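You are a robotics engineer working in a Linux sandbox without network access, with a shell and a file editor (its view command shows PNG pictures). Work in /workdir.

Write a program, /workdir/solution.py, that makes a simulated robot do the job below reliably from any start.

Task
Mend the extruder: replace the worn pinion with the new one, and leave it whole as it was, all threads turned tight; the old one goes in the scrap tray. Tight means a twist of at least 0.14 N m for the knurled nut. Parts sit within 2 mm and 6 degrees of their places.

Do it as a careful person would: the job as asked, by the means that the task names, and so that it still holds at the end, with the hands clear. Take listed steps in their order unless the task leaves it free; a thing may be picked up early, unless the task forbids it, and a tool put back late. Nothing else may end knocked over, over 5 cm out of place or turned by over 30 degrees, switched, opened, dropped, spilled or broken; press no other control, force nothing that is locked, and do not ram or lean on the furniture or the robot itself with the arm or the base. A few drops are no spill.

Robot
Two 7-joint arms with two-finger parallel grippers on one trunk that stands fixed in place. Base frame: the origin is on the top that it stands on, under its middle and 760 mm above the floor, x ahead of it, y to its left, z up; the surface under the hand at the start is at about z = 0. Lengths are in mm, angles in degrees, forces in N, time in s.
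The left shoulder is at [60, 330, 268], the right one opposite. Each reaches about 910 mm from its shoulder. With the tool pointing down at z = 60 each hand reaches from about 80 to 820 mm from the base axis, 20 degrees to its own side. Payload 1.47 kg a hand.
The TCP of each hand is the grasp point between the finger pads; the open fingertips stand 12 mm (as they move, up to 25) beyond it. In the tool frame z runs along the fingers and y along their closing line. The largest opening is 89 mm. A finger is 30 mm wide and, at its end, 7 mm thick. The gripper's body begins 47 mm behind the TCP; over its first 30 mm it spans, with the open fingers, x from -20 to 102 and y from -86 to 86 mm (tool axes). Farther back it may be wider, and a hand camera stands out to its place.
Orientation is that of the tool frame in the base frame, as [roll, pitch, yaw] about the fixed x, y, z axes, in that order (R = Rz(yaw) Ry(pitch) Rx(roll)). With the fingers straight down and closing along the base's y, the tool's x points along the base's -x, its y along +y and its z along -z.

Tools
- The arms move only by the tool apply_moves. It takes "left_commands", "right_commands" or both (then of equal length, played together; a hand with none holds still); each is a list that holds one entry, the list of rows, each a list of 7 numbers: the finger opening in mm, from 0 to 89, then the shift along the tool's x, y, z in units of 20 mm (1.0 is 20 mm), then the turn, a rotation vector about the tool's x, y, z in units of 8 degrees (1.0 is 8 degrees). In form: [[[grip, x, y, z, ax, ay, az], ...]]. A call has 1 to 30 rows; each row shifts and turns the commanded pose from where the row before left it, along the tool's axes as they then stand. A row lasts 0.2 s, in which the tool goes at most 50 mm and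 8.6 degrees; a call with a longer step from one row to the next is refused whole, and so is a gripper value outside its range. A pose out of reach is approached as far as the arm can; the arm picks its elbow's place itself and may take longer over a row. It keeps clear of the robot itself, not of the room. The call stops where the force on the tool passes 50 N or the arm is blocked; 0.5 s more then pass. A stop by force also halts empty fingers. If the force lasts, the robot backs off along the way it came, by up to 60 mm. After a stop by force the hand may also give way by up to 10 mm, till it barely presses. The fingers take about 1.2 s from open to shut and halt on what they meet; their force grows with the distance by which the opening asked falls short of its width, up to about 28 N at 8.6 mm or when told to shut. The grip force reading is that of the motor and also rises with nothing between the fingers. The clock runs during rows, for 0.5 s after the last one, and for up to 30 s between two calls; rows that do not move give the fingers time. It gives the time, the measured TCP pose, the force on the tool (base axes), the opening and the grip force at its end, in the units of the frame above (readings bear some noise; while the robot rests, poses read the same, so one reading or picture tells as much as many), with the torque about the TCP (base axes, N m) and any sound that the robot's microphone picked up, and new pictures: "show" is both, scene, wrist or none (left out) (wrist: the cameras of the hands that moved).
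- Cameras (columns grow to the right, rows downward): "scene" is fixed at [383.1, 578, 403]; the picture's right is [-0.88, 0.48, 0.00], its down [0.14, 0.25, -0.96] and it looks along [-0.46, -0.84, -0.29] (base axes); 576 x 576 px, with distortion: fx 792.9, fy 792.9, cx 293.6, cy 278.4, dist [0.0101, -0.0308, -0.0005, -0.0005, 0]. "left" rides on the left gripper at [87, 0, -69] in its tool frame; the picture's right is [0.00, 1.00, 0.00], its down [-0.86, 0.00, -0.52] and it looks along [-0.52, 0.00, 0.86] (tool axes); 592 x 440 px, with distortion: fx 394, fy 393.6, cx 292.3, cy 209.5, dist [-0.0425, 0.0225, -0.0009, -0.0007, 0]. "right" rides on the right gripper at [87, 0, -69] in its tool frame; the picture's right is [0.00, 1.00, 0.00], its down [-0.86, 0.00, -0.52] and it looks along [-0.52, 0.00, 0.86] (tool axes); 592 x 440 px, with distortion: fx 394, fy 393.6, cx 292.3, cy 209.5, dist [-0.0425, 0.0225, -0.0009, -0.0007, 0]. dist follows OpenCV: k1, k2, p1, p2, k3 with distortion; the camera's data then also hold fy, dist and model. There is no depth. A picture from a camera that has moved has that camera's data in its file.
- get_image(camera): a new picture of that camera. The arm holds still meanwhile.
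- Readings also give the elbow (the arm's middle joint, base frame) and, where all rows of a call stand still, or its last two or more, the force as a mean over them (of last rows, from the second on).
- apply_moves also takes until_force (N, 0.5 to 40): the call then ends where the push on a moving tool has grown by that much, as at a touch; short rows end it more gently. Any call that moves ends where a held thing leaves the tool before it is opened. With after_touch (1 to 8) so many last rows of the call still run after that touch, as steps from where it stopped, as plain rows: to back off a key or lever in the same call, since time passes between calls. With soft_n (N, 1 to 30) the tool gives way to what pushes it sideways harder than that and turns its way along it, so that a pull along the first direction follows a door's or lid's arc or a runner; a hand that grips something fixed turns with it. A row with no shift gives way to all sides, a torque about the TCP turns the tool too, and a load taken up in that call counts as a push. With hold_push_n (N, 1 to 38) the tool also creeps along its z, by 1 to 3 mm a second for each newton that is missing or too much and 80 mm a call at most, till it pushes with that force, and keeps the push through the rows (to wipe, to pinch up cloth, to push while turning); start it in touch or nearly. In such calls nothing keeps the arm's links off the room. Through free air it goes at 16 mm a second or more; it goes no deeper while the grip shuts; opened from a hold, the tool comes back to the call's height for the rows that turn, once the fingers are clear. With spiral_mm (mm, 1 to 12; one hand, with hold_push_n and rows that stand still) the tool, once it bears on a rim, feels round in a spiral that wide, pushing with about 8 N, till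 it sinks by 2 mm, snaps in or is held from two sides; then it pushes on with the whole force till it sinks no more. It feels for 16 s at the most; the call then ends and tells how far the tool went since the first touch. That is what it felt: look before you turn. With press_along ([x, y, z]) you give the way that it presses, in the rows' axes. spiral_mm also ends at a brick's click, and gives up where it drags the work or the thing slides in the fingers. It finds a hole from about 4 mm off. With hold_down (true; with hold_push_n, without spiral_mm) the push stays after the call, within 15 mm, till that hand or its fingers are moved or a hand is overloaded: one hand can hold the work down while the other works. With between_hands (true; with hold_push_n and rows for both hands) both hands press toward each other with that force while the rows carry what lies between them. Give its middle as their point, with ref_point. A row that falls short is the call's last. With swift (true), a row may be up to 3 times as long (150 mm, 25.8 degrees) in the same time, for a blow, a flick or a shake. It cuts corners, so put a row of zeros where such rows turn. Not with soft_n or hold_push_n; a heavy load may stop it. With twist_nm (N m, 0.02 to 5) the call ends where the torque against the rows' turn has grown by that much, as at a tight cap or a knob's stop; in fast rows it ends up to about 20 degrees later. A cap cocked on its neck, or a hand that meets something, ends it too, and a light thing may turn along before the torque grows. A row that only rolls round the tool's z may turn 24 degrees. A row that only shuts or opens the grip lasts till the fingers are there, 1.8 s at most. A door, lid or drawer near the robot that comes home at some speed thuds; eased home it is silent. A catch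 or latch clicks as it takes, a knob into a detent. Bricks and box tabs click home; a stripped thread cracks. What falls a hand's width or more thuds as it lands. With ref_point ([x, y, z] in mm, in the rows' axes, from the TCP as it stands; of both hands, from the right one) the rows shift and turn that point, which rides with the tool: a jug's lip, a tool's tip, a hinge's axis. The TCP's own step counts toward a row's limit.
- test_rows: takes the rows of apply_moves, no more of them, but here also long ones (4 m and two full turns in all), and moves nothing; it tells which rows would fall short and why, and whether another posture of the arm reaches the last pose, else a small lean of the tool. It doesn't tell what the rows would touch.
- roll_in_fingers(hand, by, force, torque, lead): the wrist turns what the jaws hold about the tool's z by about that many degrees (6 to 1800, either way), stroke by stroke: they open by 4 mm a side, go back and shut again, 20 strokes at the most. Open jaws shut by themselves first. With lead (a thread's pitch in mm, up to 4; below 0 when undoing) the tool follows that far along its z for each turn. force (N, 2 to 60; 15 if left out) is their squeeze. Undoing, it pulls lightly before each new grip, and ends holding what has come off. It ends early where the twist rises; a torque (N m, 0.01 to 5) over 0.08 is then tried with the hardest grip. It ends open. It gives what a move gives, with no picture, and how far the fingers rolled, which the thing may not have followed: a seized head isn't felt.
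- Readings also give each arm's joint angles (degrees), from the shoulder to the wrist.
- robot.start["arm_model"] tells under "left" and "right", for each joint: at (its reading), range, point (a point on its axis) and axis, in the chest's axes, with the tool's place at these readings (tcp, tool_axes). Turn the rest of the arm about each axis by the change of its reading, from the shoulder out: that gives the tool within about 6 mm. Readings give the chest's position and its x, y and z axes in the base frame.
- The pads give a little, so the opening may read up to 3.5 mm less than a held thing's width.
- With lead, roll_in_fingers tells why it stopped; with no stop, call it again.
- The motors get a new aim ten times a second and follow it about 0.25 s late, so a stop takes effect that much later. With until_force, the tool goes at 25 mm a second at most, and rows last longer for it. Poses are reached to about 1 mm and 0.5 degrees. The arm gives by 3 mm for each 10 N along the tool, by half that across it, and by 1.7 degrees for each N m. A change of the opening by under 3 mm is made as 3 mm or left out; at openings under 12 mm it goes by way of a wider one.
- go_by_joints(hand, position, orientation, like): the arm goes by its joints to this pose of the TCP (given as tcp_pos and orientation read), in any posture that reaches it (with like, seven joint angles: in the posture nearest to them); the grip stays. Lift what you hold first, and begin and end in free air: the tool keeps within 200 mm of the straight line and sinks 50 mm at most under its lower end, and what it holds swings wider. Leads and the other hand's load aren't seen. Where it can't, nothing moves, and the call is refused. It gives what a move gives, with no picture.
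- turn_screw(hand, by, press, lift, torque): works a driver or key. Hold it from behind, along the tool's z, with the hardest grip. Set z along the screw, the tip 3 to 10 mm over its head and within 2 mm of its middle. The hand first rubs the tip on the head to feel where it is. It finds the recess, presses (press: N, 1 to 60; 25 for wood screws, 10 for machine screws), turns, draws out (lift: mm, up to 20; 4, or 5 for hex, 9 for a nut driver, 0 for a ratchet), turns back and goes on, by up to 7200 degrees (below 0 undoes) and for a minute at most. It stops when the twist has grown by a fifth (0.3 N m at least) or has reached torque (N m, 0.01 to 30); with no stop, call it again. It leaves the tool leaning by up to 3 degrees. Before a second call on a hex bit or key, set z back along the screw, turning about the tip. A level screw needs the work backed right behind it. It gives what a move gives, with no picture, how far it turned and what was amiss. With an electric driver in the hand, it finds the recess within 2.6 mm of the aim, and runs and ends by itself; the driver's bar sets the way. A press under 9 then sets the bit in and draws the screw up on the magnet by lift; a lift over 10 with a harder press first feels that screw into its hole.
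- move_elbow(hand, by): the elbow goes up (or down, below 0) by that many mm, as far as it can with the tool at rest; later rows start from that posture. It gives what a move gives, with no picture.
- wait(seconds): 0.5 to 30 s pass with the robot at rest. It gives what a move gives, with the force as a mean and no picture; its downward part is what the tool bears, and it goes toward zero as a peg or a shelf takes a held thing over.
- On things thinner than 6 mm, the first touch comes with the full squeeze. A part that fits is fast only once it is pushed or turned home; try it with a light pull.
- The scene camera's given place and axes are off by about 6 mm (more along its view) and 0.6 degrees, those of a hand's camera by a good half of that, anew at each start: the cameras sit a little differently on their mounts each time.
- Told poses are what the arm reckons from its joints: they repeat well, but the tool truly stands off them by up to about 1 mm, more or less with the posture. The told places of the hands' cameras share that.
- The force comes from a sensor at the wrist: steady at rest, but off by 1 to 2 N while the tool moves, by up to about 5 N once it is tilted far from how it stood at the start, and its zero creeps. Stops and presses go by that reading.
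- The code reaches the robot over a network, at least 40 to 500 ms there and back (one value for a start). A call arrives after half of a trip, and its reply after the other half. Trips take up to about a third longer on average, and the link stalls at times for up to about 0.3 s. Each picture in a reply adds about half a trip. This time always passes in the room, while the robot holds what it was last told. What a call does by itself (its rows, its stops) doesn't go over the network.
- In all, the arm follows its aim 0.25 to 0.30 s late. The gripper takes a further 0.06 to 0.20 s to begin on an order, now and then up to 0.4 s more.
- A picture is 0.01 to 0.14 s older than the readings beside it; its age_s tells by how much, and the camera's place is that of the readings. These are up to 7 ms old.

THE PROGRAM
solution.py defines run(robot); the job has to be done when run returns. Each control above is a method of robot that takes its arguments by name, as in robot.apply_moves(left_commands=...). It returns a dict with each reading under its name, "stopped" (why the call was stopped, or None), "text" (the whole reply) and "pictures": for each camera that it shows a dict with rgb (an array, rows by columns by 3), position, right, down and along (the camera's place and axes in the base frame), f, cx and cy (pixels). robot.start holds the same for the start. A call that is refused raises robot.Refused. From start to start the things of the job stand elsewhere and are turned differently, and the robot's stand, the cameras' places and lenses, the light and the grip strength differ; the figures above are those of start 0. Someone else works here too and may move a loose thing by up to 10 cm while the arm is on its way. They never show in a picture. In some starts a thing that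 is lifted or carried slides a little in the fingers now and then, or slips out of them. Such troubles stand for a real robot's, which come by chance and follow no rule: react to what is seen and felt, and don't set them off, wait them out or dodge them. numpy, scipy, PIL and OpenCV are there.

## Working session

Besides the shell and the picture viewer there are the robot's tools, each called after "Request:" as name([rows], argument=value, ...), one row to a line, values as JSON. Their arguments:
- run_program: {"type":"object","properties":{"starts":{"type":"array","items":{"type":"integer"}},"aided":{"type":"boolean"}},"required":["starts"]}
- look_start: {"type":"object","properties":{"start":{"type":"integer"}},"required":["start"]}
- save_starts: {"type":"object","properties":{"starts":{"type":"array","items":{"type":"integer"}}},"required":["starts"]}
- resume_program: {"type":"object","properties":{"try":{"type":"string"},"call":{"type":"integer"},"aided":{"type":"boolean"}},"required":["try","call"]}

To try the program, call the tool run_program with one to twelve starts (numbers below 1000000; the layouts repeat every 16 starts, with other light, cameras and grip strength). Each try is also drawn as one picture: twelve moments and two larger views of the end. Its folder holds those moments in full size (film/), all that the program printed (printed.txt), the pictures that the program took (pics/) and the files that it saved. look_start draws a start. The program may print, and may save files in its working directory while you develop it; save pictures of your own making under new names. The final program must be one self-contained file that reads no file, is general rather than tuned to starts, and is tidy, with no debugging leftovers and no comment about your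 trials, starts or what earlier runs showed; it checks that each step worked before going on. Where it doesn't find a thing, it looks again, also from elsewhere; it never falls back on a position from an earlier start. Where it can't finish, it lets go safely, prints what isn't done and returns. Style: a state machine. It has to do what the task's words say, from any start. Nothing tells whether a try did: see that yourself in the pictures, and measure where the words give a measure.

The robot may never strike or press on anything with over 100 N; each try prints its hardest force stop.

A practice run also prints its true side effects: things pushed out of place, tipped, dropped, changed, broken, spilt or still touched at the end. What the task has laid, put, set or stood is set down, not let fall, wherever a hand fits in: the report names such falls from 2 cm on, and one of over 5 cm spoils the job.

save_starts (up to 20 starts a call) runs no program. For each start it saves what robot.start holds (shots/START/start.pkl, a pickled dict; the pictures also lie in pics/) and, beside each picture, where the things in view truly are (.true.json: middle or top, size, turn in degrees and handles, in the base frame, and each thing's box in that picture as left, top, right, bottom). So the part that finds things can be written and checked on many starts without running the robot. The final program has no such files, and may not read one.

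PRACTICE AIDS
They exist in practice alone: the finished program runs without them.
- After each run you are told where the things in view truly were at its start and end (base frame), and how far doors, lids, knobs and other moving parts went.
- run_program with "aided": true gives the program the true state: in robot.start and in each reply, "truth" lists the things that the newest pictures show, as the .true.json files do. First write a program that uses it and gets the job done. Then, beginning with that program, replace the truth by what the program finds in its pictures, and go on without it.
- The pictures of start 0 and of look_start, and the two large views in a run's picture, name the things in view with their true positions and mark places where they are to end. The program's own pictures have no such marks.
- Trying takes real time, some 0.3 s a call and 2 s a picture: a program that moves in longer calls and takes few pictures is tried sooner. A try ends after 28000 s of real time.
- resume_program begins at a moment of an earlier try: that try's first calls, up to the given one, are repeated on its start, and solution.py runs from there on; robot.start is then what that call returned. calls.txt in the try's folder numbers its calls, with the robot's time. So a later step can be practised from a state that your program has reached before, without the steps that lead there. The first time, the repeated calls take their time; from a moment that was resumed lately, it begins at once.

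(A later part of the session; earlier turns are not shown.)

```bash
cd /workdir; cat src/d_hand.py; cat src/g_job.py
```

```text
# ---------------------------------------------------------------------------------------------
# The hand
# ---------------------------------------------------------------------------------------------

class Trouble(Exception):
    """A step did not work out."""


class Blocked(Trouble):
    """The hand has not got to where it was sent."""


class OutOfReach(Blocked):
    """The arm has fallen short of a pose."""


class Slipped(Trouble):
    """What the hand carried has left the fingers."""


@dataclass
class Pose:
    """A tool pose. The camera's side faces yaw; with tilt the fingers point toward that side."""
    place: np.ndarray
    yaw: float
    tilt: float = 0.0

    @property
    def axes(self):
        return Rotation.from_euler("ZXY", [self.yaw, 180, self.tilt], degrees=True).as_matrix()

    @classmethod
    def putting(cls, tool_point, target, yaw, tilt=0.0):
        """The pose that brings a point of the tool frame to a target, with the wrist's roll in range."""
        pose = cls(np.zeros(3), yaw, tilt)
        pose.place = target - pose.axes @ tool_point
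        pose.yaw = pose.bearing + wrap(yaw - pose.bearing)
        return pose

    @property
    def bearing(self):
        return angle_of(self.place - LEFT_SHOULDER)

    def shifted(self, shift):
        return Pose(self.place + shift, self.yaw, self.tilt)

    def backed(self, distance):
        return self.shifted(-distance * self.axes[:, 2])

    def toward(self, other, share):
        return Pose(self.place + share * (other.place - self.place), self.yaw + share * (other.yaw - self.yaw),
                    self.tilt + share * (other.tilt - self.tilt))

    def steps_to(self, other, step, turn):
        """Evenly spaced poses after this one up to the other."""
        count = int(np.ceil(max(np.linalg.norm(other.place - self.place) / step, 1e-3,
                                np.hypot(other.yaw - self.yaw, other.tilt - self.tilt) / turn)))
        return [self.toward(other, (index + 1) / count) for index in range(count)]


class Hand:
    """The left hand. Every move starts from the measured pose."""

    def __init__(self, robot):
        self.robot = robot
        self.reading = robot.start
        self.mount = np.zeros(6)
        self.opening = 89.0
        self.load = None

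    def read(self, name):
        return np.array(self.reading["left_" + name], float)

    @property
    def axes(self):
        return Rotation.from_euler("xyz", self.read("orientation"), degrees=True).as_matrix()

    @property
    def pose(self):
        """The measured pose; its yaw counts whole turns as the wrist's last joint does."""
        axes, place = self.axes, self.read("tcp_pos")
        rough = angle_of(place - LEFT_SHOULDER) + self.read("joint angles")[6]
        return Pose(place, rough + wrap(angle_of(axes[:, 1]) + 90 - rough),
                    float(np.degrees(np.arctan2(axes[2, 0], -axes[2, 2]))))

    @property
    def width(self):
        return float(self.read("grip_width"))

    @property
    def lowest(self):
        """The height of the fingers' lowest corner."""
        return min(self.from_tool(np.array([x, 0, FINGER_REACH]))[2] for x in (-FINGER_HALF_WIDTH, FINGER_HALF_WIDTH))

    def holds(self, part):
        return part is not None and self.width > part.widths[0] - 2.5

    def to_tool(self, point):
        return (point - self.read("tcp_pos")) @ self.axes

    def from_tool(self, point):
        return self.read("tcp_pos") + self.axes @ point

    def view(self):
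        return View(self.robot.get_image(camera="left")["pictures"]["left"], self.width, self.mount)

    def play(self, rows, **options):
        """Run rows of motion; returns why they were stopped, or None."""
        for first in range(0, len(rows), 30):
            commands = [[[float(value) for value in row] for row in rows[first:first + 30]]]
            self.reading = self.robot.apply_moves(left_commands=commands, **options)
            stopped = self.reading["stopped"]
            if self.load is not None and not self.holds(self.load):
                raise Slipped(f"the {self.load.name} slipped out of the fingers")
            if stopped:
                return stopped
        return None

    def still(self, count=1, opening=None):
        return [[self.opening if opening is None else opening, 0, 0, 0, 0, 0, 0]] * count

    def spin(self, angle, step=22.5, opening=None):
        """Rows that turn the upright tool counter-clockwise as seen from above."""
        count = int(np.ceil(abs(angle) / step))
        return [[self.opening if opening is None else opening, 0, 0, 0, 0, 0, -angle / count / 8]] * count

    def rows_through(self, poses, step, turn, opening=None):
        last, axes, rows = self.pose, self.axes, []
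        for goal in poses:
            for pose in last.steps_to(goal, step, turn):
                shift = (pose.place - last.place) @ axes
                twist = Rotation.from_matrix(axes.T @ pose.axes).as_rotvec(degrees=True)
                rows.append([self.opening if opening is None else opening, *shift / 20, *twist / 8])
                last, axes = pose, pose.axes
        return rows

    def reaches(self, poses, opening=None):
        """Whether the arm can pass through these poses, clear of the robot itself."""
        rows = [[float(value) for value in row] for row in self.rows_through(poses, 150, 30, opening)]
        try:
            return "left hand would fall short" not in self.robot.test_rows(left_commands=[rows])
        except self.robot.Refused:
            return False

    def move(self, *poses, step=30.0):
        """Go through poses in free air. Down among the things on the bench, go slowly and stop at a touch."""
        legs = zip([self.pose, *poses], poses)
        for descending, group in groupby(legs, lambda leg: leg[1].place[2] < min(leg[0].place[2] - 3, LOW_AIR)):
            goals = [goal for _, goal in group]
            if descending:
                stopped = self.play(self.rows_through(goals, 5, 7.5), until_force=7)
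            else:
                stopped = self.play(self.rows_through(goals, step, 7.5) + self.still())
            if stopped:
                raise Blocked(f"the hand was stopped on its way: {stopped}")
            if not self.is_at(goals[-1], 2.0):
                self.play(self.rows_through(goals[-1:], 5, 7.5) + self.still(), until_force=7)
            if not self.is_at(goals[-1], 5.0):
                raise OutOfReach("the arm does not reach a pose")

    def retreat(self, distance):
        """Draw back along the fingers, as far as the arm can."""
        stopped = self.play(self.rows_through([self.pose.backed(distance)], 12, 7.5))
        if stopped:
            raise Blocked(f"the hand was stopped on its way: {stopped}")

    def is_at(self, pose, within):
        """Whether the hand is within so many mm and degrees of a pose."""
        now = self.pose
        return max(np.linalg.norm(now.place - pose.place), abs(now.yaw - pose.yaw), abs(now.tilt - pose.tilt)) < within

    def feel(self, pose, force=3.0, step=1.5):
        """Go slowly to a pose; returns whether the hand touched something first."""
        return bool(self.play(self.rows_through([pose], step, 7.5), until_force=force))

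    def open(self, opening):
        self.load, self.opening = None, float(opening)
        if abs(self.width - opening) > 1.5:
            self.play(self.still())

    def release(self):
        """Open the fingers a little if they are shut."""
        if self.opening == 0:
            self.open(max(self.width + 10, NARROW_OPENING))

    def grip(self, part):
        """Shut the fingers; returns whether something of the part's width lies between them."""
        self.opening = 0.0
        self.play(self.still())
        if part.widths[0] < self.width < part.widths[1]:
            self.load = part
        return self.load is part

    def swing(self, side, pose, joints):
        """Take either arm by its joints to a pose, in the posture nearest to these joint angles."""
        orientation = Rotation.from_matrix(pose.axes).as_euler("xyz", degrees=True).tolist()
        self.reading = self.robot.go_by_joints(hand=side, position=pose.place.tolist(),
                                               orientation=orientation, like=list(joints))


# ---------------------------------------------------------------------------------------------
# The job
# ---------------------------------------------------------------------------------------------

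UNDO_YAW, SCREW_YAW = -110.0, 70.0
NUT_NEARLY_DOWN = NUT_SEAT + 2.2 * THREAD_PITCH
MOST_STROKES = 24
MOST_SETBACKS = 12


class State(Enum):
    GET_READY = "bring the arms into position"
    SURVEY = "find the extruder, the tray and the new pinion"
    SET_OUT = "set out the new pinion"
    UNDO_NUT = "take off the nuts"
    LIFT_COVER = "take off the cover"
    SCRAP_WORN = "put the worn pinion in the scrap tray"
    FIT_PINION = "fit the new pinion"
    FIT_COVER = "fit the cover"
    FIT_NUT = "fit and tighten the nuts"
    CHECK = "check the work"
    RECOVER = "free the hand"
    RETRIEVE = "retrieve a part that is not in its place"
    GIVE_UP = "leave off safely"
    DONE = "nothing"


class Repair(Worker):
    """The state machine. Each state's method does one step and returns the next state."""

    def __init__(self, robot):
        super().__init__(robot)
        self.ready = self.surveyed = self.scrapped = self.worn_missed = False
        self.tight = []

    def run(self):
        state, setbacks = self.next_step(), 0
        while state is not State.DONE:
            try:
                state = getattr(self, "on_" + state.name.lower())()
            except (Trouble, self.hand.robot.Refused) as trouble:
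                print(f"Setback while trying to {state.value}: {trouble}")
                if isinstance(trouble, Blocked):
                    self.bench.bumps.append(self.hand.pose)
                setbacks += 1
                hopeful = setbacks <= MOST_SETBACKS and self.hand.reading["t"] < TIME_ALLOWED
                state = State.RECOVER if hopeful else State.GIVE_UP

    def open_steps(self):
        """The steps still to do, in their order. A worn pinion that a search has missed waits for the others."""
        opened = not self.worn.fitted
        put_off = [self.worn] if opened and self.worn_missed and len(self.tight) < 2 else []
        done = {State.GET_READY: self.ready,
                State.SURVEY: self.surveyed,
                State.RETRIEVE: not any(part.lost for part in self.bench.parts if part not in put_off),
                State.SET_OUT: self.bench.kept_free,
                State.UNDO_NUT: opened or not any(nut.fitted for nut in self.nuts),
                State.LIFT_COVER: opened or not self.cover.fitted,
                State.SCRAP_WORN: self.scrapped or put_off,
                State.FIT_PINION: self.new.fitted,
                State.FIT_COVER: opened and self.cover.fitted,
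                State.FIT_NUT: len(self.tight) == 2,
                State.CHECK: False}
        return [state for state in done if not done[state]]

    def next_step(self):
        return self.open_steps()[0]

    def expect(self, part, within):
        """Make sure that a part shows where it is thought to be."""
        if not self.confirm(part, within):
            part.lost = True
            self.scrapped &= not self.worn.lost
            raise Trouble(f"the {part.name} is not where it should be")

    def expect_cover_seated(self):
        """See the cover on the extruder and take the extruder's place from it."""
        self.cover.stand(self.seat(self.cover))
        self.cover.yaw = self.bench.extruder[1]
        self.expect(self.cover, within=3)
        self.bench.extruder = (self.cover.place, self.cover.yaw)

    def is_in_tray(self, part):
        middle, yaw = self.bench.tray
        return beyond_rectangle(part.place - middle, yaw, TRAY_LENGTH, TRAY_WIDTH) < -6

    # Getting ready

    def on_get_ready(self):
        self.hand.swing("right", Pose(np.array([100.0, -720.0, 330.0]), -84.0), (-84, -5, 0, 125, 0, 50, 0))
        self.hand.swing("left", survey_poses()[0], (61, -64, 0, 153, 0, 82, 42))
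        self.ready = True
        return self.next_step()

    def on_survey(self):
        hand = self.hand
        hand.open(89)
        views = self.survey()
        pairs = [pair for view in views if (pair := find_nut_pair(view))]
        if not pairs:
            raise Trouble("the extruder's nuts are not to be seen")
        close = self.circle_round(np.median(pairs, axis=0).mean(0))
        tops = calibrate(views + close, hand.mount)
        if tops is None:
            raise Trouble("the views of the extruder do not agree")
        middle, yaw = tops.mean(0), angle_of(tops[1] - tops[0])
        holes = [hole for view in close if (hole := find_hole(view, at_height(middle, NUT_SEAT))) is not None]
        if not holes:
            raise Trouble("the cover's shaft hole is not to be seen")
        if (np.median(holes, axis=0) - middle) @ heading(yaw) < 0:
            tops, yaw = tops[::-1], yaw + 180
        for nut, top in zip(self.nuts, tops):
            nut.place = at_height(top, NUT_SEAT)
        self.bench.extruder, self.cover.yaw = (middle, yaw), yaw
        for part in (self.cover, self.worn):
            part.stand(self.seat(part))
        self.find_tray(views)
        self.bench.learn(views + close)
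        self.find(self.new, views + close)
        self.bench.set_apart(self.new)
        self.surveyed = True
        return self.next_step()

    def circle_round(self, middle):
        """Close views of the extruder from several sides."""
        views = []
        for yaw, tilt, back, z in CLOSE_VIEWS:
            pose = Pose(at_height(middle - back * heading(yaw), z), yaw, tilt)
            if self.hand.reaches([pose]):
                with suppress(OutOfReach):
                    self.hand.move(pose)
                views.append(self.hand.view())
        return views

    def on_set_out(self):
        """Have the new pinion ready, and a place for the cover, before anything is taken apart."""
        cover = self.cover
        self.set_out(self.new)
        cover.hold = grip_point(cover, 0)
        self.bench.kept_free[cover] = self.choose(self.set_down_options(cover, 0), cover.opening, 35)[0]
        return self.next_step()

    # Turning nuts

    def reach_nut(self, nut, yaw):
        """Grip a nut on its stud; returns the force and the twist that the empty hand reads."""
        hand = self.hand
        hand.open(nut.opening)
        self.travel(Pose.putting(grip_point(nut, 0), nut.middle, yaw).backed(40))
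        rest = hand.read("contact_force")[2], hand.read("torque")[2]
        self.expect(nut, within=6)
        pose = Pose.putting(grip_point(nut, 0), nut.middle, yaw)
        if not hand.is_at(pose.backed(40), 10):
            self.travel(pose.backed(40))
        hand.move(pose.backed(16), step=20)
        if not self.close_on(nut, pose, nut.opening):
            raise Trouble("the fingers do not get round the nut")
        return rest

    def regrip(self, nut, yaw):
        """Let go of a nut, turn back to a yaw and grip it again; returns the force without it."""
        hand, pose = self.hand, Pose.putting(grip_point(nut, 0), nut.middle, yaw)
        hand.load, hand.opening = None, nut.opening
        hand.play(hand.still() + hand.spin(pose.yaw - hand.pose.yaw) + hand.still())
        if not hand.is_at(pose, 1.3):
            hand.move(pose)
        rest_force = hand.read("contact_force")[2]
        if not hand.grip(nut):
            raise Trouble("the nut is no longer between the fingers")
        return rest_force

    def turn_nut(self, nut, rows, **options):
        """Run rows that turn a nut, keeping track of its height; returns why they were stopped, or None."""
        before = self.hand.pose.yaw
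        stopped = self.hand.play(rows, **options)
        rise = THREAD_PITCH * (self.hand.pose.yaw - before) / 360
        nut.place = at_height(nut.place, np.clip(nut.place[2] + rise, NUT_SEAT, NUT_REST))
        return stopped

    def unscrew(self, nut):
        """Turn a nut off its stud, half a turn at a time, and set it aside."""
        hand = self.hand
        rest_force, _ = self.reach_nut(nut, UNDO_YAW)
        for _ in range(MOST_STROKES):
            self.turn_nut(nut, hand.spin(180))
            if nut.place[2] > NUT_REST - THREAD_PITCH / 2:
                low = hand.pose
                if not self.pulls_back(2, rest_force) and not self.pulls_back(3, rest_force):
                    break
                hand.move(low)
            rest_force = self.regrip(nut, UNDO_YAW)
        else:
            raise Trouble("the nut does not come off")
        nut.fitted = False
        hand.move(hand.pose.shifted(10 * UP), step=10)
        self.check_hold(nut)
        self.park(nut)

    def screw_down(self, nut, rest_twist):
        """Turn the nut in the hand on, half a turn at a time, till it resists; returns the twist that it took.

        A nut that resists while it still stands high is not forced.
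        """
        hand, press = self.hand, [[0, 0, 0, THREAD_PITCH / 20, 0, 0, 0]]
        for _ in range(MOST_STROKES):
            step = 12.0 if nut.place[2] < NUT_NEARLY_DOWN else 22.5
            if self.turn_nut(nut, press + hand.spin(-180, step), twist_nm=TWIST_FELT):
                twist = self.twist_up(nut, rest_twist, TWIST_AIM if nut.place[2] < NUT_NEARLY_DOWN else TWIST_FELT)
                if twist >= TWIST_FELT:
                    return twist
            self.regrip(nut, SCREW_YAW)
        raise Trouble("the nut does not come down on the cover")

    def twist_up(self, nut, rest_twist, aim):
        """Turn a nut on in small steps up to a twist; returns the greatest twist that it took.

        Where the pads slip over its knurls, it is gripped afresh at another angle.
        """
        hand, greatest = self.hand, 0.0
        for angle in (30, 40, 50):
            self.regrip(nut, SCREW_YAW - angle)
            twists = [0.0]
            while len(twists) < 20 and twists[-1] < aim:
                self.turn_nut(nut, hand.spin(-float(np.clip(50 * (aim - twists[-1]), 3, 8)), step=4) + hand.still(2))
                twists.append(hand.read("torque")[2] - rest_twist)
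                runs_free = len(twists) > 6 and max(twists) < TWIST_FELT
                pads_slip = max(twists[:-4], default=0) > max(TWIST_FELT, *twists[-4:])
                if runs_free or pads_slip:
                    break
            greatest = max(greatest, *twists)
            if not TWIST_FELT <= greatest < aim:
                break
        return greatest

    # Taking apart

    def on_undo_nut(self):
        self.unscrew(next(nut for nut in self.nuts if nut.fitted))
        return self.next_step()

    def lift_off(self, part, opening, pin_top):
        """Take a part straight up off its pins; returns where it sat."""
        hand = self.hand
        pose = Pose.putting(grip_point(part, 0), part.middle, self.lengthwise)
        self.travel(Pose(at_height(pose.place, 125), pose.yaw))
        rest_force = hand.read("contact_force")[2]
        hand.move(pose.backed(14), step=15)
        if not self.close_on(part, pose, opening):
            part.lost = True
            raise Trouble(f"the fingers do not get round the {part.name}")
        self.check_hold(part)
        seat = part.place
        if self.sticks(rest_force):
            hand.feel(pose)
            raise Trouble(f"the {part.name} sticks")
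        part.fitted = False
        hand.move(pose.shifted((pin_top + 5 - seat[2]) * UP), step=5)
        return seat

    def on_lift_cover(self):
        cover = self.cover
        self.hand.open(cover.opening)
        self.travel(Pose(self.on_extruder(0, 140), self.lengthwise))
        self.expect_cover_seated()
        self.bench.extruder = (self.lift_off(cover, cover.opening, STUD_TOP), cover.yaw)
        self.park(cover)
        return self.next_step()

    def over_tray(self, part):
        """Carry a part over the scrap tray, seeing that the tray is there; returns the pose to set it down."""
        for _ in range(3):
            middle, yaw = self.bench.tray
            floor = at_height(middle, TRAY_FLOOR + part.rise)
            options = [(tilt + abs(along) / 3 + abs(across) / 2,
                        Pose.putting(part.hold, floor + along * heading(yaw) + across * heading(yaw + 90), turn, tilt))
                       for along, across, turn, tilt in product((0, -16, 16), (0, -8, 8), range(0, 360, 45), (0, 20))]
            pose, way = self.choose(options, NARROW_OPENING, 55, but=part)
            self.hand.move(*way)
            view = self.hand.view()
            yellow, seen = view.sample(tray_yellow(view), level_grid(at_height(middle, TRAY_FLOOR), 30, 2, yaw))
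            if (yellow * seen).sum() > 0.7 * seen.sum():
                return pose
            self.find_tray()
        raise Trouble("the scrap tray does not stay in sight")

    def on_scrap_worn(self):
        worn = self.worn
        if worn.fitted:
            self.hand.open(NARROW_OPENING)
            worn.stand(self.seat(worn))
            self.lift_off(worn, NARROW_OPENING, SHAFT_TOP)
        elif self.hand.load is not worn:
            self.pick(worn)
        self.lower(worn, self.over_tray(worn), [], NARROW_OPENING + 4)
        worn.place = at_height(worn.place, TRAY_FLOOR)
        self.expect(worn, within=25)
        self.scrapped = self.is_in_tray(worn)
        return self.next_step()

    # Putting together

    def fit(self, part, pin_top, yaw, opening):
        """Fetch a part and seat it; if it does not go on, set it down and take it afresh."""
        for _ in range(4):
            self.fetch(part)
            if self.slide_on(part, self.seat(part), pin_top, yaw):
                part.fitted = True
                self.hand.open(opening)
                self.hand.retreat(50)
                return
            self.park(part)
        raise Trouble(f"the {part.name} does not go on")

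    def on_fit_pinion(self):
        self.fit(self.new, SHAFT_TOP, self.lengthwise, NARROW_OPENING)
        yaw = self.bench.extruder[1]
        self.bench.extruder = (self.new.place - SHAFT_OFFSET * heading(yaw), yaw)
        self.expect(self.new, within=6)
        return self.next_step()

    def on_fit_cover(self):
        self.fit(self.cover, STUD_TOP, self.lengthwise, self.cover.opening)
        self.expect_cover_seated()
        return self.next_step()

    def on_fit_nut(self):
        hand, nut = self.hand, next(nut for nut in self.nuts if nut not in self.tight)
        if not nut.fitted:
            self.fit(nut, STUD_TOP, SCREW_YAW, nut.opening)
        _, rest_twist = self.reach_nut(nut, SCREW_YAW)
        twist = self.screw_down(nut, rest_twist)
        if nut.place[2] > NUT_NEARLY_DOWN:
            hand.open(nut.opening)
            hand.retreat(40)
            self.unscrew(nut)
            raise Trouble("the nut jammed on its thread and is off again")
        nut.place = at_height(nut.place, NUT_SEAT)
        if twist < TWIST_NEEDED + 0.02:
            raise Trouble(f"the nut took only {twist:.2f} N m")
        print(f"A nut is tight at {twist:.2f} N m.")
        self.tight.append(nut)
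        hand.open(nut.opening)
        hand.retreat(45)
        self.expect_cover_seated()
        return self.next_step()

    def on_check(self):
        """Look the work over and take the hand clear of it."""
        for nut in self.nuts:
            self.expect(nut, within=3)
        self.find_tray()
        self.expect(self.worn, within=25)
        self.scrapped = self.is_in_tray(self.worn)
        if not self.scrapped:
            raise Trouble("the worn pinion is not in the tray")
        self.travel(survey_poses()[1])
        self.hand.open(89)
        print("The extruder is mended, and the worn pinion is in the scrap tray.")
        return State.DONE

    # Trouble

    def on_recover(self):
        """Get the hand empty and clear; only the worn pinion may stay in it."""
        hand, part = self.hand, self.hand.load
        carried = part is not None and not part.fitted
        if carried and hand.holds(part):
            hand.move(hand.pose.shifted(30 * UP), step=15)
            if part is not self.worn:
                self.park(part)
            return self.next_step()
        if carried:
            part.place, part.lost = hand.from_tool(part.hold), True
        hand.release()
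        hand.retreat(40)
        return self.next_step()

    def on_retrieve(self):
        """Find a part that has strayed: on its seat, elsewhere on the extruder, or on the bench."""
        part = next(part for part in self.bench.parts if part.lost)
        last, seat = part.place, self.seat(part)
        self.worn_missed |= part is self.worn
        if part.fitted:
            seat[2] = last[2]
        part.yaw = self.bench.extruder[1]
        if not (self.is_over_extruder(last) and gap(last, seat) < 15 and self.inspect(part, seat)):
            part.place = last
            self.find(part)
        part.lost, part.fitted = False, self.is_seated(part)
        self.worn_missed &= self.worn.lost
        if part.fitted:
            part.stand(at_height(part.place, seat[2]))
        elif part is self.worn:
            self.find_tray()
            self.scrapped = self.is_in_tray(part)
        else:
            self.tight = [nut for nut in self.tight if nut is not part]
            self.set_out(part)
        return self.next_step()

    def on_give_up(self):
        """Set down what the hand holds, take the hand clear and tell what is left to do."""
        hand, part, failures = self.hand, self.hand.load, (Trouble, self.hand.robot.Refused)
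        with suppress(*failures):
            if hand.holds(hand.load) and not part.fitted:
                self.put_down(part, round(hand.pose.tilt / 5) * 5)
        with suppress(*failures):
            if hand.holds(hand.load) and not part.fitted:
                hand.feel(hand.pose.shifted(-hand.pose.place[2] * UP), step=4)
        with suppress(*failures):
            hand.release()
            hand.retreat(80)
        self.worn_missed = False
        print("Not done: " + "; ".join(state.value for state in self.open_steps()) + ".")
        return State.DONE


def run(robot):
    Repair(robot).run()
```

```bash
cd /workdir; cat src/b_view.py src/c_find.py; cat dev/mk.py dev/drop.sh dev/lg.sh
```

```text
# ---------------------------------------------------------------------------------------------
# Pictures
# ---------------------------------------------------------------------------------------------

class View:
    """A picture of the hand camera. `mount` is the shared correction of the camera's told pose."""

    def __init__(self, picture, opening, mount):
        self.rgb = np.asarray(picture["rgb"], np.float32)
        self.told_place = np.array(picture["position"], float)
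        self.told_axes = np.array([picture["right"], picture["down"], picture["along"]], float).T
        self.matrix = np.array([[picture["f"], 0, picture["cx"]],
                                [0, picture.get("fy", picture["f"]), picture["cy"]], [0, 0, 1.0]])
        self.distortion = np.array(picture.get("dist", [0.0] * 5), float)
        self.mount = mount
        self.clear = self._beside_fingers(opening)

    def _beside_fingers(self, opening):
        """The mask of the pixels that the fingers leave free."""
        tool_to_camera = np.array([[0, 1, 0], [-0.856, 0, -0.517], [-0.517, 0, 0.856]])
        tip = np.interp(opening, [40, 70, 89], [FINGER_REACH, 21, 12])
        mask = np.ones(self.rgb.shape[:2], np.uint8)
        for side in (-1, 1):
            corners = [(x, side * (opening / 2 + out), z) for x in (-17, 17)
                       for out, z in ((-1, tip), (10, tip), (-1, -45), (32, -45))]
            pixels = self._pixels((np.array(corners) - CAMERA_PLACE) @ tool_to_camera.T)
            cv2.fillConvexPoly(mask, cv2.convexHull(pixels.astype(np.int32)), 0)
        return mask

    def _pixels(self, local):
        depth = np.maximum(local[..., 2], 1.0)
        x, y = np.clip(local[..., 0] / depth, -1.2, 1.2), np.clip(local[..., 1] / depth, -1.2, 1.2)
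        k1, k2, p1, p2, k3 = self.distortion
        r2 = x * x + y * y
        radial = 1 + r2 * (k1 + r2 * (k2 + r2 * k3))
        u = x * radial + 2 * p1 * x * y + p2 * (r2 + 2 * x * x)
        v = y * radial + 2 * p2 * x * y + p1 * (r2 + 2 * y * y)
        return np.stack([u, v], -1) * np.diag(self.matrix)[:2] + self.matrix[:2, 2]

    def pose(self, mount=None):
        mount = self.mount if mount is None else mount
        turn = Rotation.from_rotvec(mount[3:], degrees=True).as_matrix()
        return self.told_place + self.told_axes @ mount[:3], self.told_axes @ turn

    def project(self, points, mount=None):
        place, axes = self.pose(mount)
        return self._pixels((np.asarray(points, float) - place) @ axes)

    def ray(self, pixel):
        flat = cv2.undistortPoints(np.array([[pixel]], float), self.matrix, self.distortion)[0, 0]
        way = self.pose()[1] @ np.append(flat, 1.0)
        return way / np.linalg.norm(way)

    def locate(self, pixel, z):
        """The point at height z that this pixel shows."""
        place, way = self.pose()[0], self.ray(pixel)
        return place + way * (z - place[2]) / min(way[2], -1e-3)

    def sample(self, image, points):
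        """An image of this view read at a 2-D array of points, and which of them are in sight."""
        pixels = self.project(points).astype(np.float32)
        values = cv2.remap(image, pixels, None, cv2.INTER_LINEAR, borderMode=cv2.BORDER_REPLICATE)
        return values, cv2.remap(self.clear, pixels, None, cv2.INTER_NEAREST) > 0

    def smooth(self, sigma=0.8):
        return cv2.GaussianBlur(self.rgb, (0, 0), sigma)


def mean_share(views, images, points, doubt=1e-3):
    """The mean of one image per view at a 2-D array of points; doubt counts as so many blank views."""
    samples = [view.sample(image, points) for view, image in zip(views, images)]
    return sum(values * seen for values, seen in samples) / (sum(seen * 1.0 for _, seen in samples) + doubt)


def bench_grid(z, step=1.0):
    """Points over the whole work area at height z; columns run along x, rows along y."""
    xs, ys = (np.arange(low, high, step) for low, high in zip(*WORK_AREA))
    return np.dstack([*np.meshgrid(xs, ys), np.full((len(ys), len(xs)), float(z))])


def ring_kernel(inner, outer, sector=None):
    """An averaging kernel over a ring, or over one of its eight sectors."""
    ticks = np.arange(-int(outer), int(outer) + 1)
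    x, y = np.meshgrid(ticks, ticks)
    inside = (np.hypot(x, y) >= inner) & (np.hypot(x, y) <= outer)
    if sector is not None:
        inside &= np.abs(wrap(np.degrees(np.arctan2(y, x)) - 45 * sector)) <= 30
    return (inside / inside.sum()).astype(np.float32)


def disc(radius):
    return (ring_kernel(0, radius) > 0).astype(np.uint8)


def ring_mean(image, inner, outer):
    return cv2.filter2D(image, -1, ring_kernel(inner, outer))


def sector_means(image, inner, outer):
    return np.array([cv2.filter2D(image, -1, ring_kernel(inner, outer, sector)) for sector in range(8)])


def peaks(score, grid, least, apart, count=6):
    """The points of the grid where the score peaks, best first."""
    score, found = cv2.GaussianBlur(score.astype(np.float32), (0, 0), 1.0), []
    while len(found) < count and score.max() > least:
        row, column = np.unravel_index(score.argmax(), score.shape)
        found.append(grid[row, column].copy())
        cv2.circle(score, (int(column), int(row)), apart, least - 1.0, -1)
    return found


def level_grid(centre, half, step, yaw=0.0):
    """Points of a level square about centre; columns run along yaw, rows across it."""
    ticks = np.arange(-half, half + step / 2, step)
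    return centre + ticks[None, :, None] * heading(yaw) + ticks[:, None, None] * heading(yaw + 90)


def triangulate(sightings):
    """The point nearest to the rays of these (view, pixel) pairs."""
    normal, moment = np.zeros((3, 3)), np.zeros(3)
    for view, pixel in sightings:
        across = np.eye(3) - np.outer(view.ray(pixel), view.ray(pixel))
        normal += across
        moment += across @ view.pose()[0]
    return np.linalg.lstsq(normal, moment, rcond=None)[0]


def hue_and_saturation(rgb):
    red, green, blue = np.moveaxis(rgb, -1, 0)
    hue = np.degrees(np.arctan2(np.sqrt(3) * (green - blue), 2 * red - green - blue))
    return hue.astype(np.float32), (np.ptp(rgb, axis=-1) / (rgb.max(-1) + 8)).astype(np.float32)


def blueness(rgb):
    return (rgb[..., 2] - rgb[..., 0]) / (rgb[..., 2] + rgb[..., 0] + 20)


def hue_over_bench(view):
    """How much yellower than the wood around it each pixel is, and its saturation."""
    hue, saturation = hue_and_saturation(view.smooth(1.0))
    woody = (hue > 8) & (hue < 42) & (saturation > 0.2) & (view.clear > 0)
    local = np.full_like(hue, np.median(hue[woody]) if woody.any() else 25.0)
    for band in (12, 6):
        weight = (woody & (np.abs(hue - local) < band)).astype(np.float32)
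        local += cv2.blur((hue - local) * weight, (71, 71)) / (cv2.blur(weight, (71, 71)) + 0.02)
    return hue - local, saturation


def circle(radius, count=48, centre=(0.0, 0.0)):
    """An outline: rows of a point and its normal, (x, y, nx, ny)."""
    turn = np.linspace(0, 2 * np.pi, count, endpoint=False)
    normals = np.c_[np.cos(turn), np.sin(turn)]
    return np.c_[centre + radius * normals, normals]


def rectangle(length, width, step=2.0):
    along, across = (np.arange(-size / 2 + 2, size / 2 - 1.9, step) for size in (length, width))
    return np.array([(x, side * width / 2, 0, side) for side in (-1, 1) for x in along]
                    + [(side * length / 2, y, side, 0) for side in (-1, 1) for y in across])


def fit_outline(view, image, outline, centre, yaw=0.0, reaches=(2.0, 1.2, 0.8), wall=0.0):
    """Pull a level outline onto the edges of an image; walls that face the camera count by their foot.

    Returns its centre, its yaw and the share of the outline that lies on an edge.
    """
    centre, share = np.array(centre, float), 0.0
    grain = max(0.3, np.linalg.norm(centre - view.pose()[0]) / view.matrix[0, 0])
    for reach in reaches:
        axes = np.array([heading(yaw), heading(yaw + 90)])
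        points, normals = outline[:, :2] @ axes, outline[:, 2:] @ axes
        points[((view.pose()[0] - centre - points) * normals).sum(1) > 0, 2] -= wall
        offsets = grain / 4 * np.arange(-int(4 * reach / grain) - 8, int(4 * reach / grain) + 9)
        profiles, seen = view.sample(image, centre + points[:, None] + offsets[:, None] * normals[:, None])
        slopes = ndimage.gaussian_filter1d(np.atleast_3d(profiles), 3, axis=1, order=1, mode="nearest")
        strength = np.linalg.norm(slopes, axis=2)[:, 5:-5]
        best = strength.argmax(1)
        usable = seen[:, len(offsets) // 2] & (best > 0) & (best < strength.shape[1] - 1)
        if usable.sum() < 8:
            return centre, yaw, 0.0
        found = offsets[5:-5][best][usable]
        lever = np.radians(np.cross(points, normals)[:, 2])
        design = np.c_[normals[:, :2], lever, np.ones(len(lever))][usable]
        weights = np.ones(len(found))
        for _ in range(6):
            step = np.linalg.solve((design.T * weights) @ design + 1e-2 * np.eye(4), (design.T * weights) @ found)
            misfit = found - design @ step
            weights = 1 / (1 + (misfit / (0.25 * reach)) ** 2)
        centre[:2] += step[:2]
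        yaw += step[2]
        share = float((np.abs(misfit) < 0.8 * grain).sum() / len(outline))
    return centre, yaw, share


# ---------------------------------------------------------------------------------------------
# Finding things
# ---------------------------------------------------------------------------------------------

def log_colours(view):
    return np.log(view.smooth(0.6) + 15)


def round_ring(view, image, centre, radius):
    """An image of a view read along a level circle."""
    return view.sample(image, centre + np.pad(circle(radius, 96)[None, :, :2], ((0, 0), (0, 0), (0, 1))))[0][0]


def ring_colour(view, centre, radius):
    return np.median(round_ring(view, view.rgb, centre, radius), axis=0)


def ripple(tops, depth, radius, teeth):
    """How strongly a rim with about so many teeth shows at a depth under the points of these (view, point) pairs."""
    rings = [round_ring(view, log_colours(view), top - depth * UP, radius) for view, top in tops]
    return np.mean([np.linalg.norm(np.fft.rfft(ring, axis=0)[teeth - 2:teeth + 2]) * 2 / len(ring) for ring in rings])


def shows_teeth(tops):
    """Whether a standing pinion has its toothed end upward."""
    return ripple(tops, 0, PINION_DIAMETER / 2 - 0.6, PINION_TEETH) > 0.07


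def shows_hub(tops):
    """Whether a standing nut has its hub upward, so that its knurls begin lower down."""
    upper, lower = (ripple(tops, depth, NUT_DIAMETER / 2 - 0.3, NUT_KNURLS) for depth in (0, NUT_HUB))
    return lower > upper


def find_nuts(view, top):
    """The bores of all blue nuts in a view, taking their top faces to lie at this height."""
    rgb, grid = view.smooth(0.6), bench_grid(top)
    plan, seen = view.sample(blueness(rgb), grid)
    plan = np.clip(plan, -0.1, 0.3) * seen
    collar = np.sort(sector_means(plan, 5, 8.5), axis=0)[2]
    bores = []
    for guess in peaks(np.minimum(collar, collar - ring_mean(plan, 0, 2.5)), grid, 0.1, 12):
        _, green, blue_part = ring_colour(view, guess, 6.5)
        bore, _, share = fit_outline(view, rgb[..., 2] - rgb[..., 0], circle(NUT_BORE / 2), guess)
        if share > 0.55 and green < 0.85 * blue_part:
            bores.append(bore)
    return bores


def find_nut_pair(view):
    """The two nuts on the extruder, ordered along the base's y, or None."""
    for pair in combinations(find_nuts(view, NUT_SEAT + NUT_HEIGHT), 2):
        if abs(gap(*pair) - STUD_SPACING) < 5:
            return sorted(pair, key=lambda bore: bore[1])
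    return None


def calibrate(views, mount):
    """Correct the camera's mount from views of both nuts; returns their tops, or None."""
    pairs = [(view, pair) for view in views if (pair := find_nut_pair(view))]
    if len(pairs) < 4:
        return None
    pixels = [view.project(pair) for view, pair in pairs]

    def misfits(unknowns):
        nuts = unknowns[6:].reshape(2, 3)
        seen = [(view.project(nuts, unknowns[:6]) - pixel).ravel() for (view, _), pixel in zip(pairs, pixels)]
        priors = [unknowns[:6] / (3, 3, 6, 0.4, 0.4, 0.4), nuts[:, 2] - NUT_SEAT - NUT_HEIGHT]
        return np.concatenate(seen + priors)

    guess = np.r_[mount, np.median([pair for _, pair in pairs], axis=0).ravel()]
    result = least_squares(misfits, guess, loss="soft_l1")
    if np.median(np.abs(result.fun[:-8])) > 1.0:
        return None
    mount[:] = result.x[:6]
    return result.x[6:].reshape(2, 3)


def brassiness(view):
    excess, saturation = hue_over_bench(view)
    return np.clip(excess / 12, 0, 1) * ((saturation > 0.25) & (excess < 40))


def over_wood(view):
    """The red, the green and the blue of each pixel, as multiples of the wood's."""
    rgb = view.smooth(1.0) + 10
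    hue, saturation = hue_and_saturation(rgb)
    woody = (hue > 8) & (hue < 40) & (saturation > 0.3) & (view.clear > 0)
    return np.moveaxis(rgb / np.median(rgb[woody] if woody.any() else rgb.reshape(-1, 3), axis=0), -1, 0)


def dullness(view):
    """How clearly each pixel lies in a blob of the worn pinion's dark olive, with its pale groove filled in."""
    hue, saturation = hue_and_saturation(view.smooth(1.0) + 10)
    red, green, _ = over_wood(view)
    olive = np.clip((green / red - 1.05) / 0.15, 0, 1) * np.clip((0.8 - red) / 0.15, 0, 1)
    blobs = (olive * (np.abs(hue - 35) < 17) * (saturation > 0.17)).astype(np.float32)
    for operation, radius in ((cv2.MORPH_OPEN, 1.2), (cv2.MORPH_CLOSE, 3.0)):
        blobs = cv2.morphologyEx(blobs, operation, disc(max(1.0, radius * view.matrix[0, 0] / view.pose()[0][2])))
    return blobs


def paleness(view):
    red, _, blue = over_wood(view)
    return ((blue > 1.7 * red) & (blue < 4 * red) & (red > 0.55)).astype(np.float32)


def bluish(view):
    return np.clip(blueness(view.smooth()) / 0.3, 0, 1)


def find_spots(views, feature, heights, radius, least):
    """Places at one of these heights where the views agree on a lone spot of a feature, best first."""
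    images, scores = [feature(view).astype(np.float32) for view in views], []
    for z in heights:
        grid = bench_grid(z)
        total, count = np.zeros(grid.shape[:2], np.float32), np.zeros(grid.shape[:2], np.float32)
        for view, image in zip(views, images):
            plan, seen = view.sample(image, grid)
            seen = cv2.erode(seen.astype(np.uint8), np.ones((15, 15)))
            around = sector_means(plan, radius + 5, radius + 10).max(0)
            total += seen * np.maximum(ring_mean(plan, 0, radius - 1) - around, 0)
            count += seen
        scores.append(total / (count + 0.7))
    grid[..., 2] = np.take(heights, np.argmax(scores, axis=0))
    return peaks(np.max(scores, axis=0), grid, least, 20)


def find_upright_pinion(view, near, top, within=14.0):
    """The middle of the top face of an upright brass pinion near this place, or None."""
    colours, grid = log_colours(view), level_grid(at_height(near, top), within + 7, 0.5)
    light, seen = view.sample(colours[..., :2].mean(2), grid)
    score = (sector_means(light, 8, 12).min(0) - ring_mean(light, 0, 4)) * seen
    for guess in peaks(score, grid, 0.25, 12, count=2):
        face = ring_colour(view, guess, 5.2)
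        hue, saturation = hue_and_saturation(face)
        if not (27 < hue < 65 and saturation > 0.3 or face[:2].min() > 230):
            continue
        bore, _, bore_share = fit_outline(view, colours, circle(PINION_BORE / 2), guess, reaches=(1.2, 0.8))
        rim, _, rim_share = fit_outline(view, colours, circle(PINION_DIAMETER / 2), bore, reaches=(1.0, 0.7))
        if bore_share + rim_share > 1.1:
            return rim if rim_share > 0.5 else bore
    return None


def way_to_teeth(views, middle):
    """The way that a lying pinion's toothed end points: teeth show as fine stripes along its axis."""
    ticks = np.arange(-12, 12.1, 0.25)
    spot = ticks[None, :] + 1j * ticks[:, None]
    grain, square = np.zeros(spot.shape, complex), 0j
    for view in views:
        light, _ = view.sample(np.log(view.rgb[..., 1] + 15), level_grid(middle + 6 * UP, 12, 0.25))
        fine = cv2.GaussianBlur(light, (0, 0), 1.0) - cv2.GaussianBlur(light, (0, 0), 3.0)
        slope = np.gradient(fine, axis=1) + 1j * np.gradient(fine, axis=0)
        grain += slope ** 2 / (np.abs(slope) + 1e-3)
        square += (slope ** 4 / (np.abs(slope) ** 3 + 1e-9))[np.abs(spot) < 7].sum()

    def stripes(way):
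        turn = np.exp(-1j * np.radians(way))
        band = ((spot * turn).real > 4) & ((spot * turn).real < 8) & (np.abs((spot * turn).imag) < 5)
        return -(grain[band] * turn ** 2).real.mean()

    return float(wrap(max(np.degrees(np.angle(square)) / 4 + 90 * np.arange(4), key=stripes)))


def way_to_hub(views, middle):
    """The way that a lying nut's hub points: across the long side of its blue shape, toward the narrow end."""
    grid = level_grid(middle, 17, 0.5)
    blue = np.mean([view.sample(bluish(view), grid)[0] for view in views], axis=0) > 0.5
    spots = (grid[..., 0] + 1j * grid[..., 1])[blue]
    spots -= spots.sum() / max(len(spots), 1)
    bore = np.angle(np.sum(spots ** 2)) / 2 + np.pi / 2
    return float(np.degrees(bore) - 180 * (np.sum((spots * np.exp(-1j * bore)).real ** 3) < 0))


def find_hole(view, near):
    """A hole in the cover within a few mm of this point of its top face, or None."""
    colours, grid = log_colours(view), level_grid(near, 12, 0.5)
    light, seen = view.sample(colours.mean(2), grid)
    score = (sector_means(light, 8, 11).min(0) - ring_mean(light, 0, 5)) * seen
    for guess in peaks(score * (np.linalg.norm(grid - near, axis=2) < 7.5), grid, 0.08, 12, count=1):
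        hole, _, share = fit_outline(view, colours, circle(COVER_BORE / 2), guess, reaches=(1.0, 0.7))
        return hole if share > 0.5 else guess
    return None


def fit_cover(view, guess, yaw):
    """The middle of the cover's top face and the way to its shaft hole, from a close guess, or None.

    Down on the bench its stud holes are empty and have to show as well.
    """
    middle, yaw, share = fit_outline(view, log_colours(view)[..., 2], rectangle(COVER_LENGTH, COVER_WIDTH),
                                     guess, yaw, reaches=(3.5, 1.5, 0.8), wall=COVER_HEIGHT)
    hole = find_hole(view, middle) if share > 0.3 else None
    if hole is None:
        return None
    if guess[2] < 3 * COVER_HEIGHT:
        ends = [find_hole(view, middle + side * STUD_SPACING / 2 * heading(yaw)) for side in (-1, 1)]
        face = ring_colour(view, hole, 5.5)[2]
        if any(end is None or ring_colour(view, end, 5.5)[2] < 0.65 * face for end in ends):
            return None
        middle = np.mean(ends, axis=0)
    if (hole - middle) @ heading(yaw) < -SHAFT_OFFSET / 2:
        yaw += 180
    by_hole = hole - SHAFT_OFFSET * heading(yaw)
    return (by_hole, float(wrap(yaw))) if gap(by_hole, middle) < SHAFT_OFFSET else None


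def find_cover(view, top):
    """Like fit_cover, for a cover anywhere in the view whose top face lies at this height."""
    grid = bench_grid(top, 2.0)
    plan, seen = view.sample(paleness(view), grid)
    offsets, yaws, scores = level_grid(np.zeros(3), 50, 2.0), np.arange(0, 180, 4), []
    for yaw in yaws:
        beyond = beyond_rectangle(offsets, yaw, COVER_LENGTH, COVER_WIDTH)
        inside, margin = beyond < 0, (beyond > 0) & (beyond < 8)
        scores.append(cv2.filter2D(plan * seen, -1, inside / inside.sum() - margin / margin.sum()))
    for guess in peaks(np.max(scores, axis=0), grid, 0.4, 10, count=3):
        column, row = np.round((guess - grid[0, 0])[:2] / 2).astype(int)
        found = fit_cover(view, guess, yaws[np.argmax([score[row, column] for score in scores])])
        if found:
            return found
    return None


def whiteness(view):
    saturation = hue_and_saturation(view.smooth(1.0))[1]
    return paleness(view) * np.clip((over_wood(view)[0] - 0.55) / 0.4, 0, 1) * np.clip((0.32 - saturation) / 0.08, 0, 1)


def find_white_things(views, near):
    """The points at any height where the views agree on something white and no larger than the cover.

    The clearest and nearest come first.
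    """
    images, heights, scores = [whiteness(view) for view in views], np.arange(8, 100, 6), []
    for z in heights:
        grid = level_grid(at_height(near, z), 240, 2.0)
        agreed = mean_share(views, images, grid, doubt=0.5) ** 3
        scores.append(ring_mean(agreed, 0, 15) - 2.5 * ring_mean(agreed, 24, 29))
    grid[..., 2] = heights[np.argmax(scores, axis=0)]
    nearness = np.exp(-np.sum((grid - near)[..., :2] ** 2, axis=2) / 130 ** 2)
    return peaks(np.max(scores, axis=0) * nearness, grid, 0.004, 25)


def box_skin(size):
    """Points spread over the faces of a box, and for each the normal of its patch, as long as the patch is large."""
    points, patches = [], []
    for axis, side in product(range(3), (-0.5, 0.5)):
        ticks = [[side] if k == axis else (np.arange(count) + 0.5) / count - 0.5 for k, count in enumerate((14, 8, 4))]
        face = list(product(*ticks))
        points += face
        patches += [np.eye(3)[axis] * size.prod() / size[axis] / len(face)] * len(face)
    return np.array(points) * size, np.array(patches)


def find_tumbled_cover(views, near):
    """The middle and the axes of a cover that lies any way up near this point, or None.

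    It is the box whose silhouettes hold the most white and the least bright colour; shaded faces may be dark.
    """
    whites, (skin, patches) = [whiteness(view) for view in views], box_skin(COVER_SIZE)
    evidence = [cv2.GaussianBlur(2 * white - np.clip(2.5 * over_wood(view)[0] - 1, 0.15, 1), (0, 0), 1.5)
                for view, white in zip(views, whites)]

    def misfits(unknowns):
        middles, axes = unknowns[:3].T, Rotation.from_euler("ZYX", unknowns[3:].T, degrees=True).as_matrix()
        points, total = middles[:, None] + skin @ axes.transpose(0, 2, 1), 0.0
        for view, image in zip(views, evidence):
            values, seen = view.sample(image, points)
            sight = np.einsum("kij,ki->kj", axes, view.pose()[0] - middles)
            facing = np.abs(sight @ patches.T) / np.linalg.norm(sight, axis=1, keepdims=True)
            total -= (np.where(points[..., 2] > -1, values * seen, -1) * facing).sum(1)
        return total

    best = differential_evolution(misfits, [*zip(near - 28, near + 28), (-100, 100), (-70, 70), (-50, 140)], popsize=40,
                                  maxiter=80, tol=0.003, recombination=0.9, seed=0, polish=False, vectorized=True,
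                                  updating="deferred").x
    middle, axes = best[:3], Rotation.from_euler("ZYX", best[3:], degrees=True).as_matrix()
    upper = max((1, 2), key=lambda axis: abs(axes[2, axis]))
    face = middle + axes[:, upper] * np.copysign(COVER_SIZE[upper] / 2, axes[2, upper])
    shares = [mean_share(views, whites, face + np.outer(run, axes[:, 0])[None]).mean()
              for run in (np.r_[-35:-8], np.r_[8:35], np.r_[-50:-43, 43:50])]
    return (middle, axes) if min(shares[:2]) > 0.55 > shares[2] + 0.15 else None


def tray_yellow(view):
    excess, saturation = hue_over_bench(view)
    return ((excess > 12) & (excess < 45) & (saturation > 0.35)).astype(np.float32)


def find_tray(views):
    """The middle and yaw of the yellow tray if the views together show all of it, else None."""
    grid = bench_grid(TRAY_RIM - 1)
    share = mean_share(views, [tray_yellow(view) for view in views], grid)
    yellow = cv2.morphologyEx((share > 0.55).astype(np.uint8), cv2.MORPH_CLOSE, np.ones((5, 5)))
    yellow = cv2.morphologyEx(ndimage.binary_fill_holes(yellow).astype(np.uint8), cv2.MORPH_OPEN, np.ones((9, 9)))
    for contour in cv2.findContours(yellow, cv2.RETR_EXTERNAL, cv2.CHAIN_APPROX_NONE)[0]:
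        (column, row), sides, turn = cv2.minAreaRect(contour)
        filled = cv2.contourArea(cv2.convexHull(contour)) / (sides[0] * sides[1] + 1)
        if abs(max(sides) - TRAY_LENGTH) < 10 and abs(min(sides) - TRAY_WIDTH) < 10 and filled > 0.8:
            return at_height(grid[0, 0] + (column, row, 0), 0.0), turn + 90 * (sides[1] > sides[0])
    return None


def bare_share(views, points):
    """For each of a 2-D array of points, the share of the views that show bare wood behind it."""
    votes, count = np.zeros(points.shape[:2]), np.zeros(points.shape[:2])
    for view in views:
        excess, saturation = hue_over_bench(view)
        bare = (excess > -9) & (excess < 5.5) & (saturation > 0.3)
        glare = (saturation < 0.35) & (view.rgb[..., 0] > 200)
        masks, seen = view.sample(np.dstack([bare, glare]).astype(np.float32), points)
        weight = seen * (1 - 0.8 * masks[..., 1])
        votes += weight * masks[..., 0]
        count += weight
    return votes / np.maximum(count, 0.5)


import sys, glob, argparse
a=argparse.ArgumentParser(); a.add_argument('--state'); a.add_argument('--first',default=''); a.add_argument('--hook'); a.add_argument('--final',action='store_true'); a=a.parse_args()
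src=''.join(open(f).read() for f in sorted(glob.glob('/workdir/src/[a-z]_*.py')))
open('/workdir/dev/sol.py','w').write(src)
if not a.final:
    src+=f"\nSTATE={open(a.state).read() if a.state else ''!r}\nFIRST={a.first!r}\nHOOK={open(a.hook).read() if a.hook else ''!r}\n"+open('/workdir/dev/debug.py').read()
open('/workdir/solution.py','w').write(src); compile(src,'solution.py','exec')
#!/bin/bash
# usage: drop.sh "{'cover':5}" seed [mk args]
sed "s/__DROPS__/$1/g; s/__SEED__/$2/" /workdir/dev/h_drop.tpl > /tmp/hook.py; shift 2; python3 /workdir/dev/mk.py --hook /tmp/hook.py "$@"
#!/bin/bash
# usage: lg.sh run from_call [to_call] : compact log
f=$(ls -d runs/$1* | head -1)/log.txt
awk -v a=$2 -v b=${3:-99999} '{ if ($1 ~ /^[0-9]+$/) n=$1; else if ($1=="pic") n=$2; if (n>=a && n<=b) print }' $f | sed -E 's/ +/ /g; s/\[-?1(79|80)\.[0-9], /[/; s/, /,/g; s/ body[^ ]*//; s/ Tz / T/' | cut -c1-${W:-200}
```

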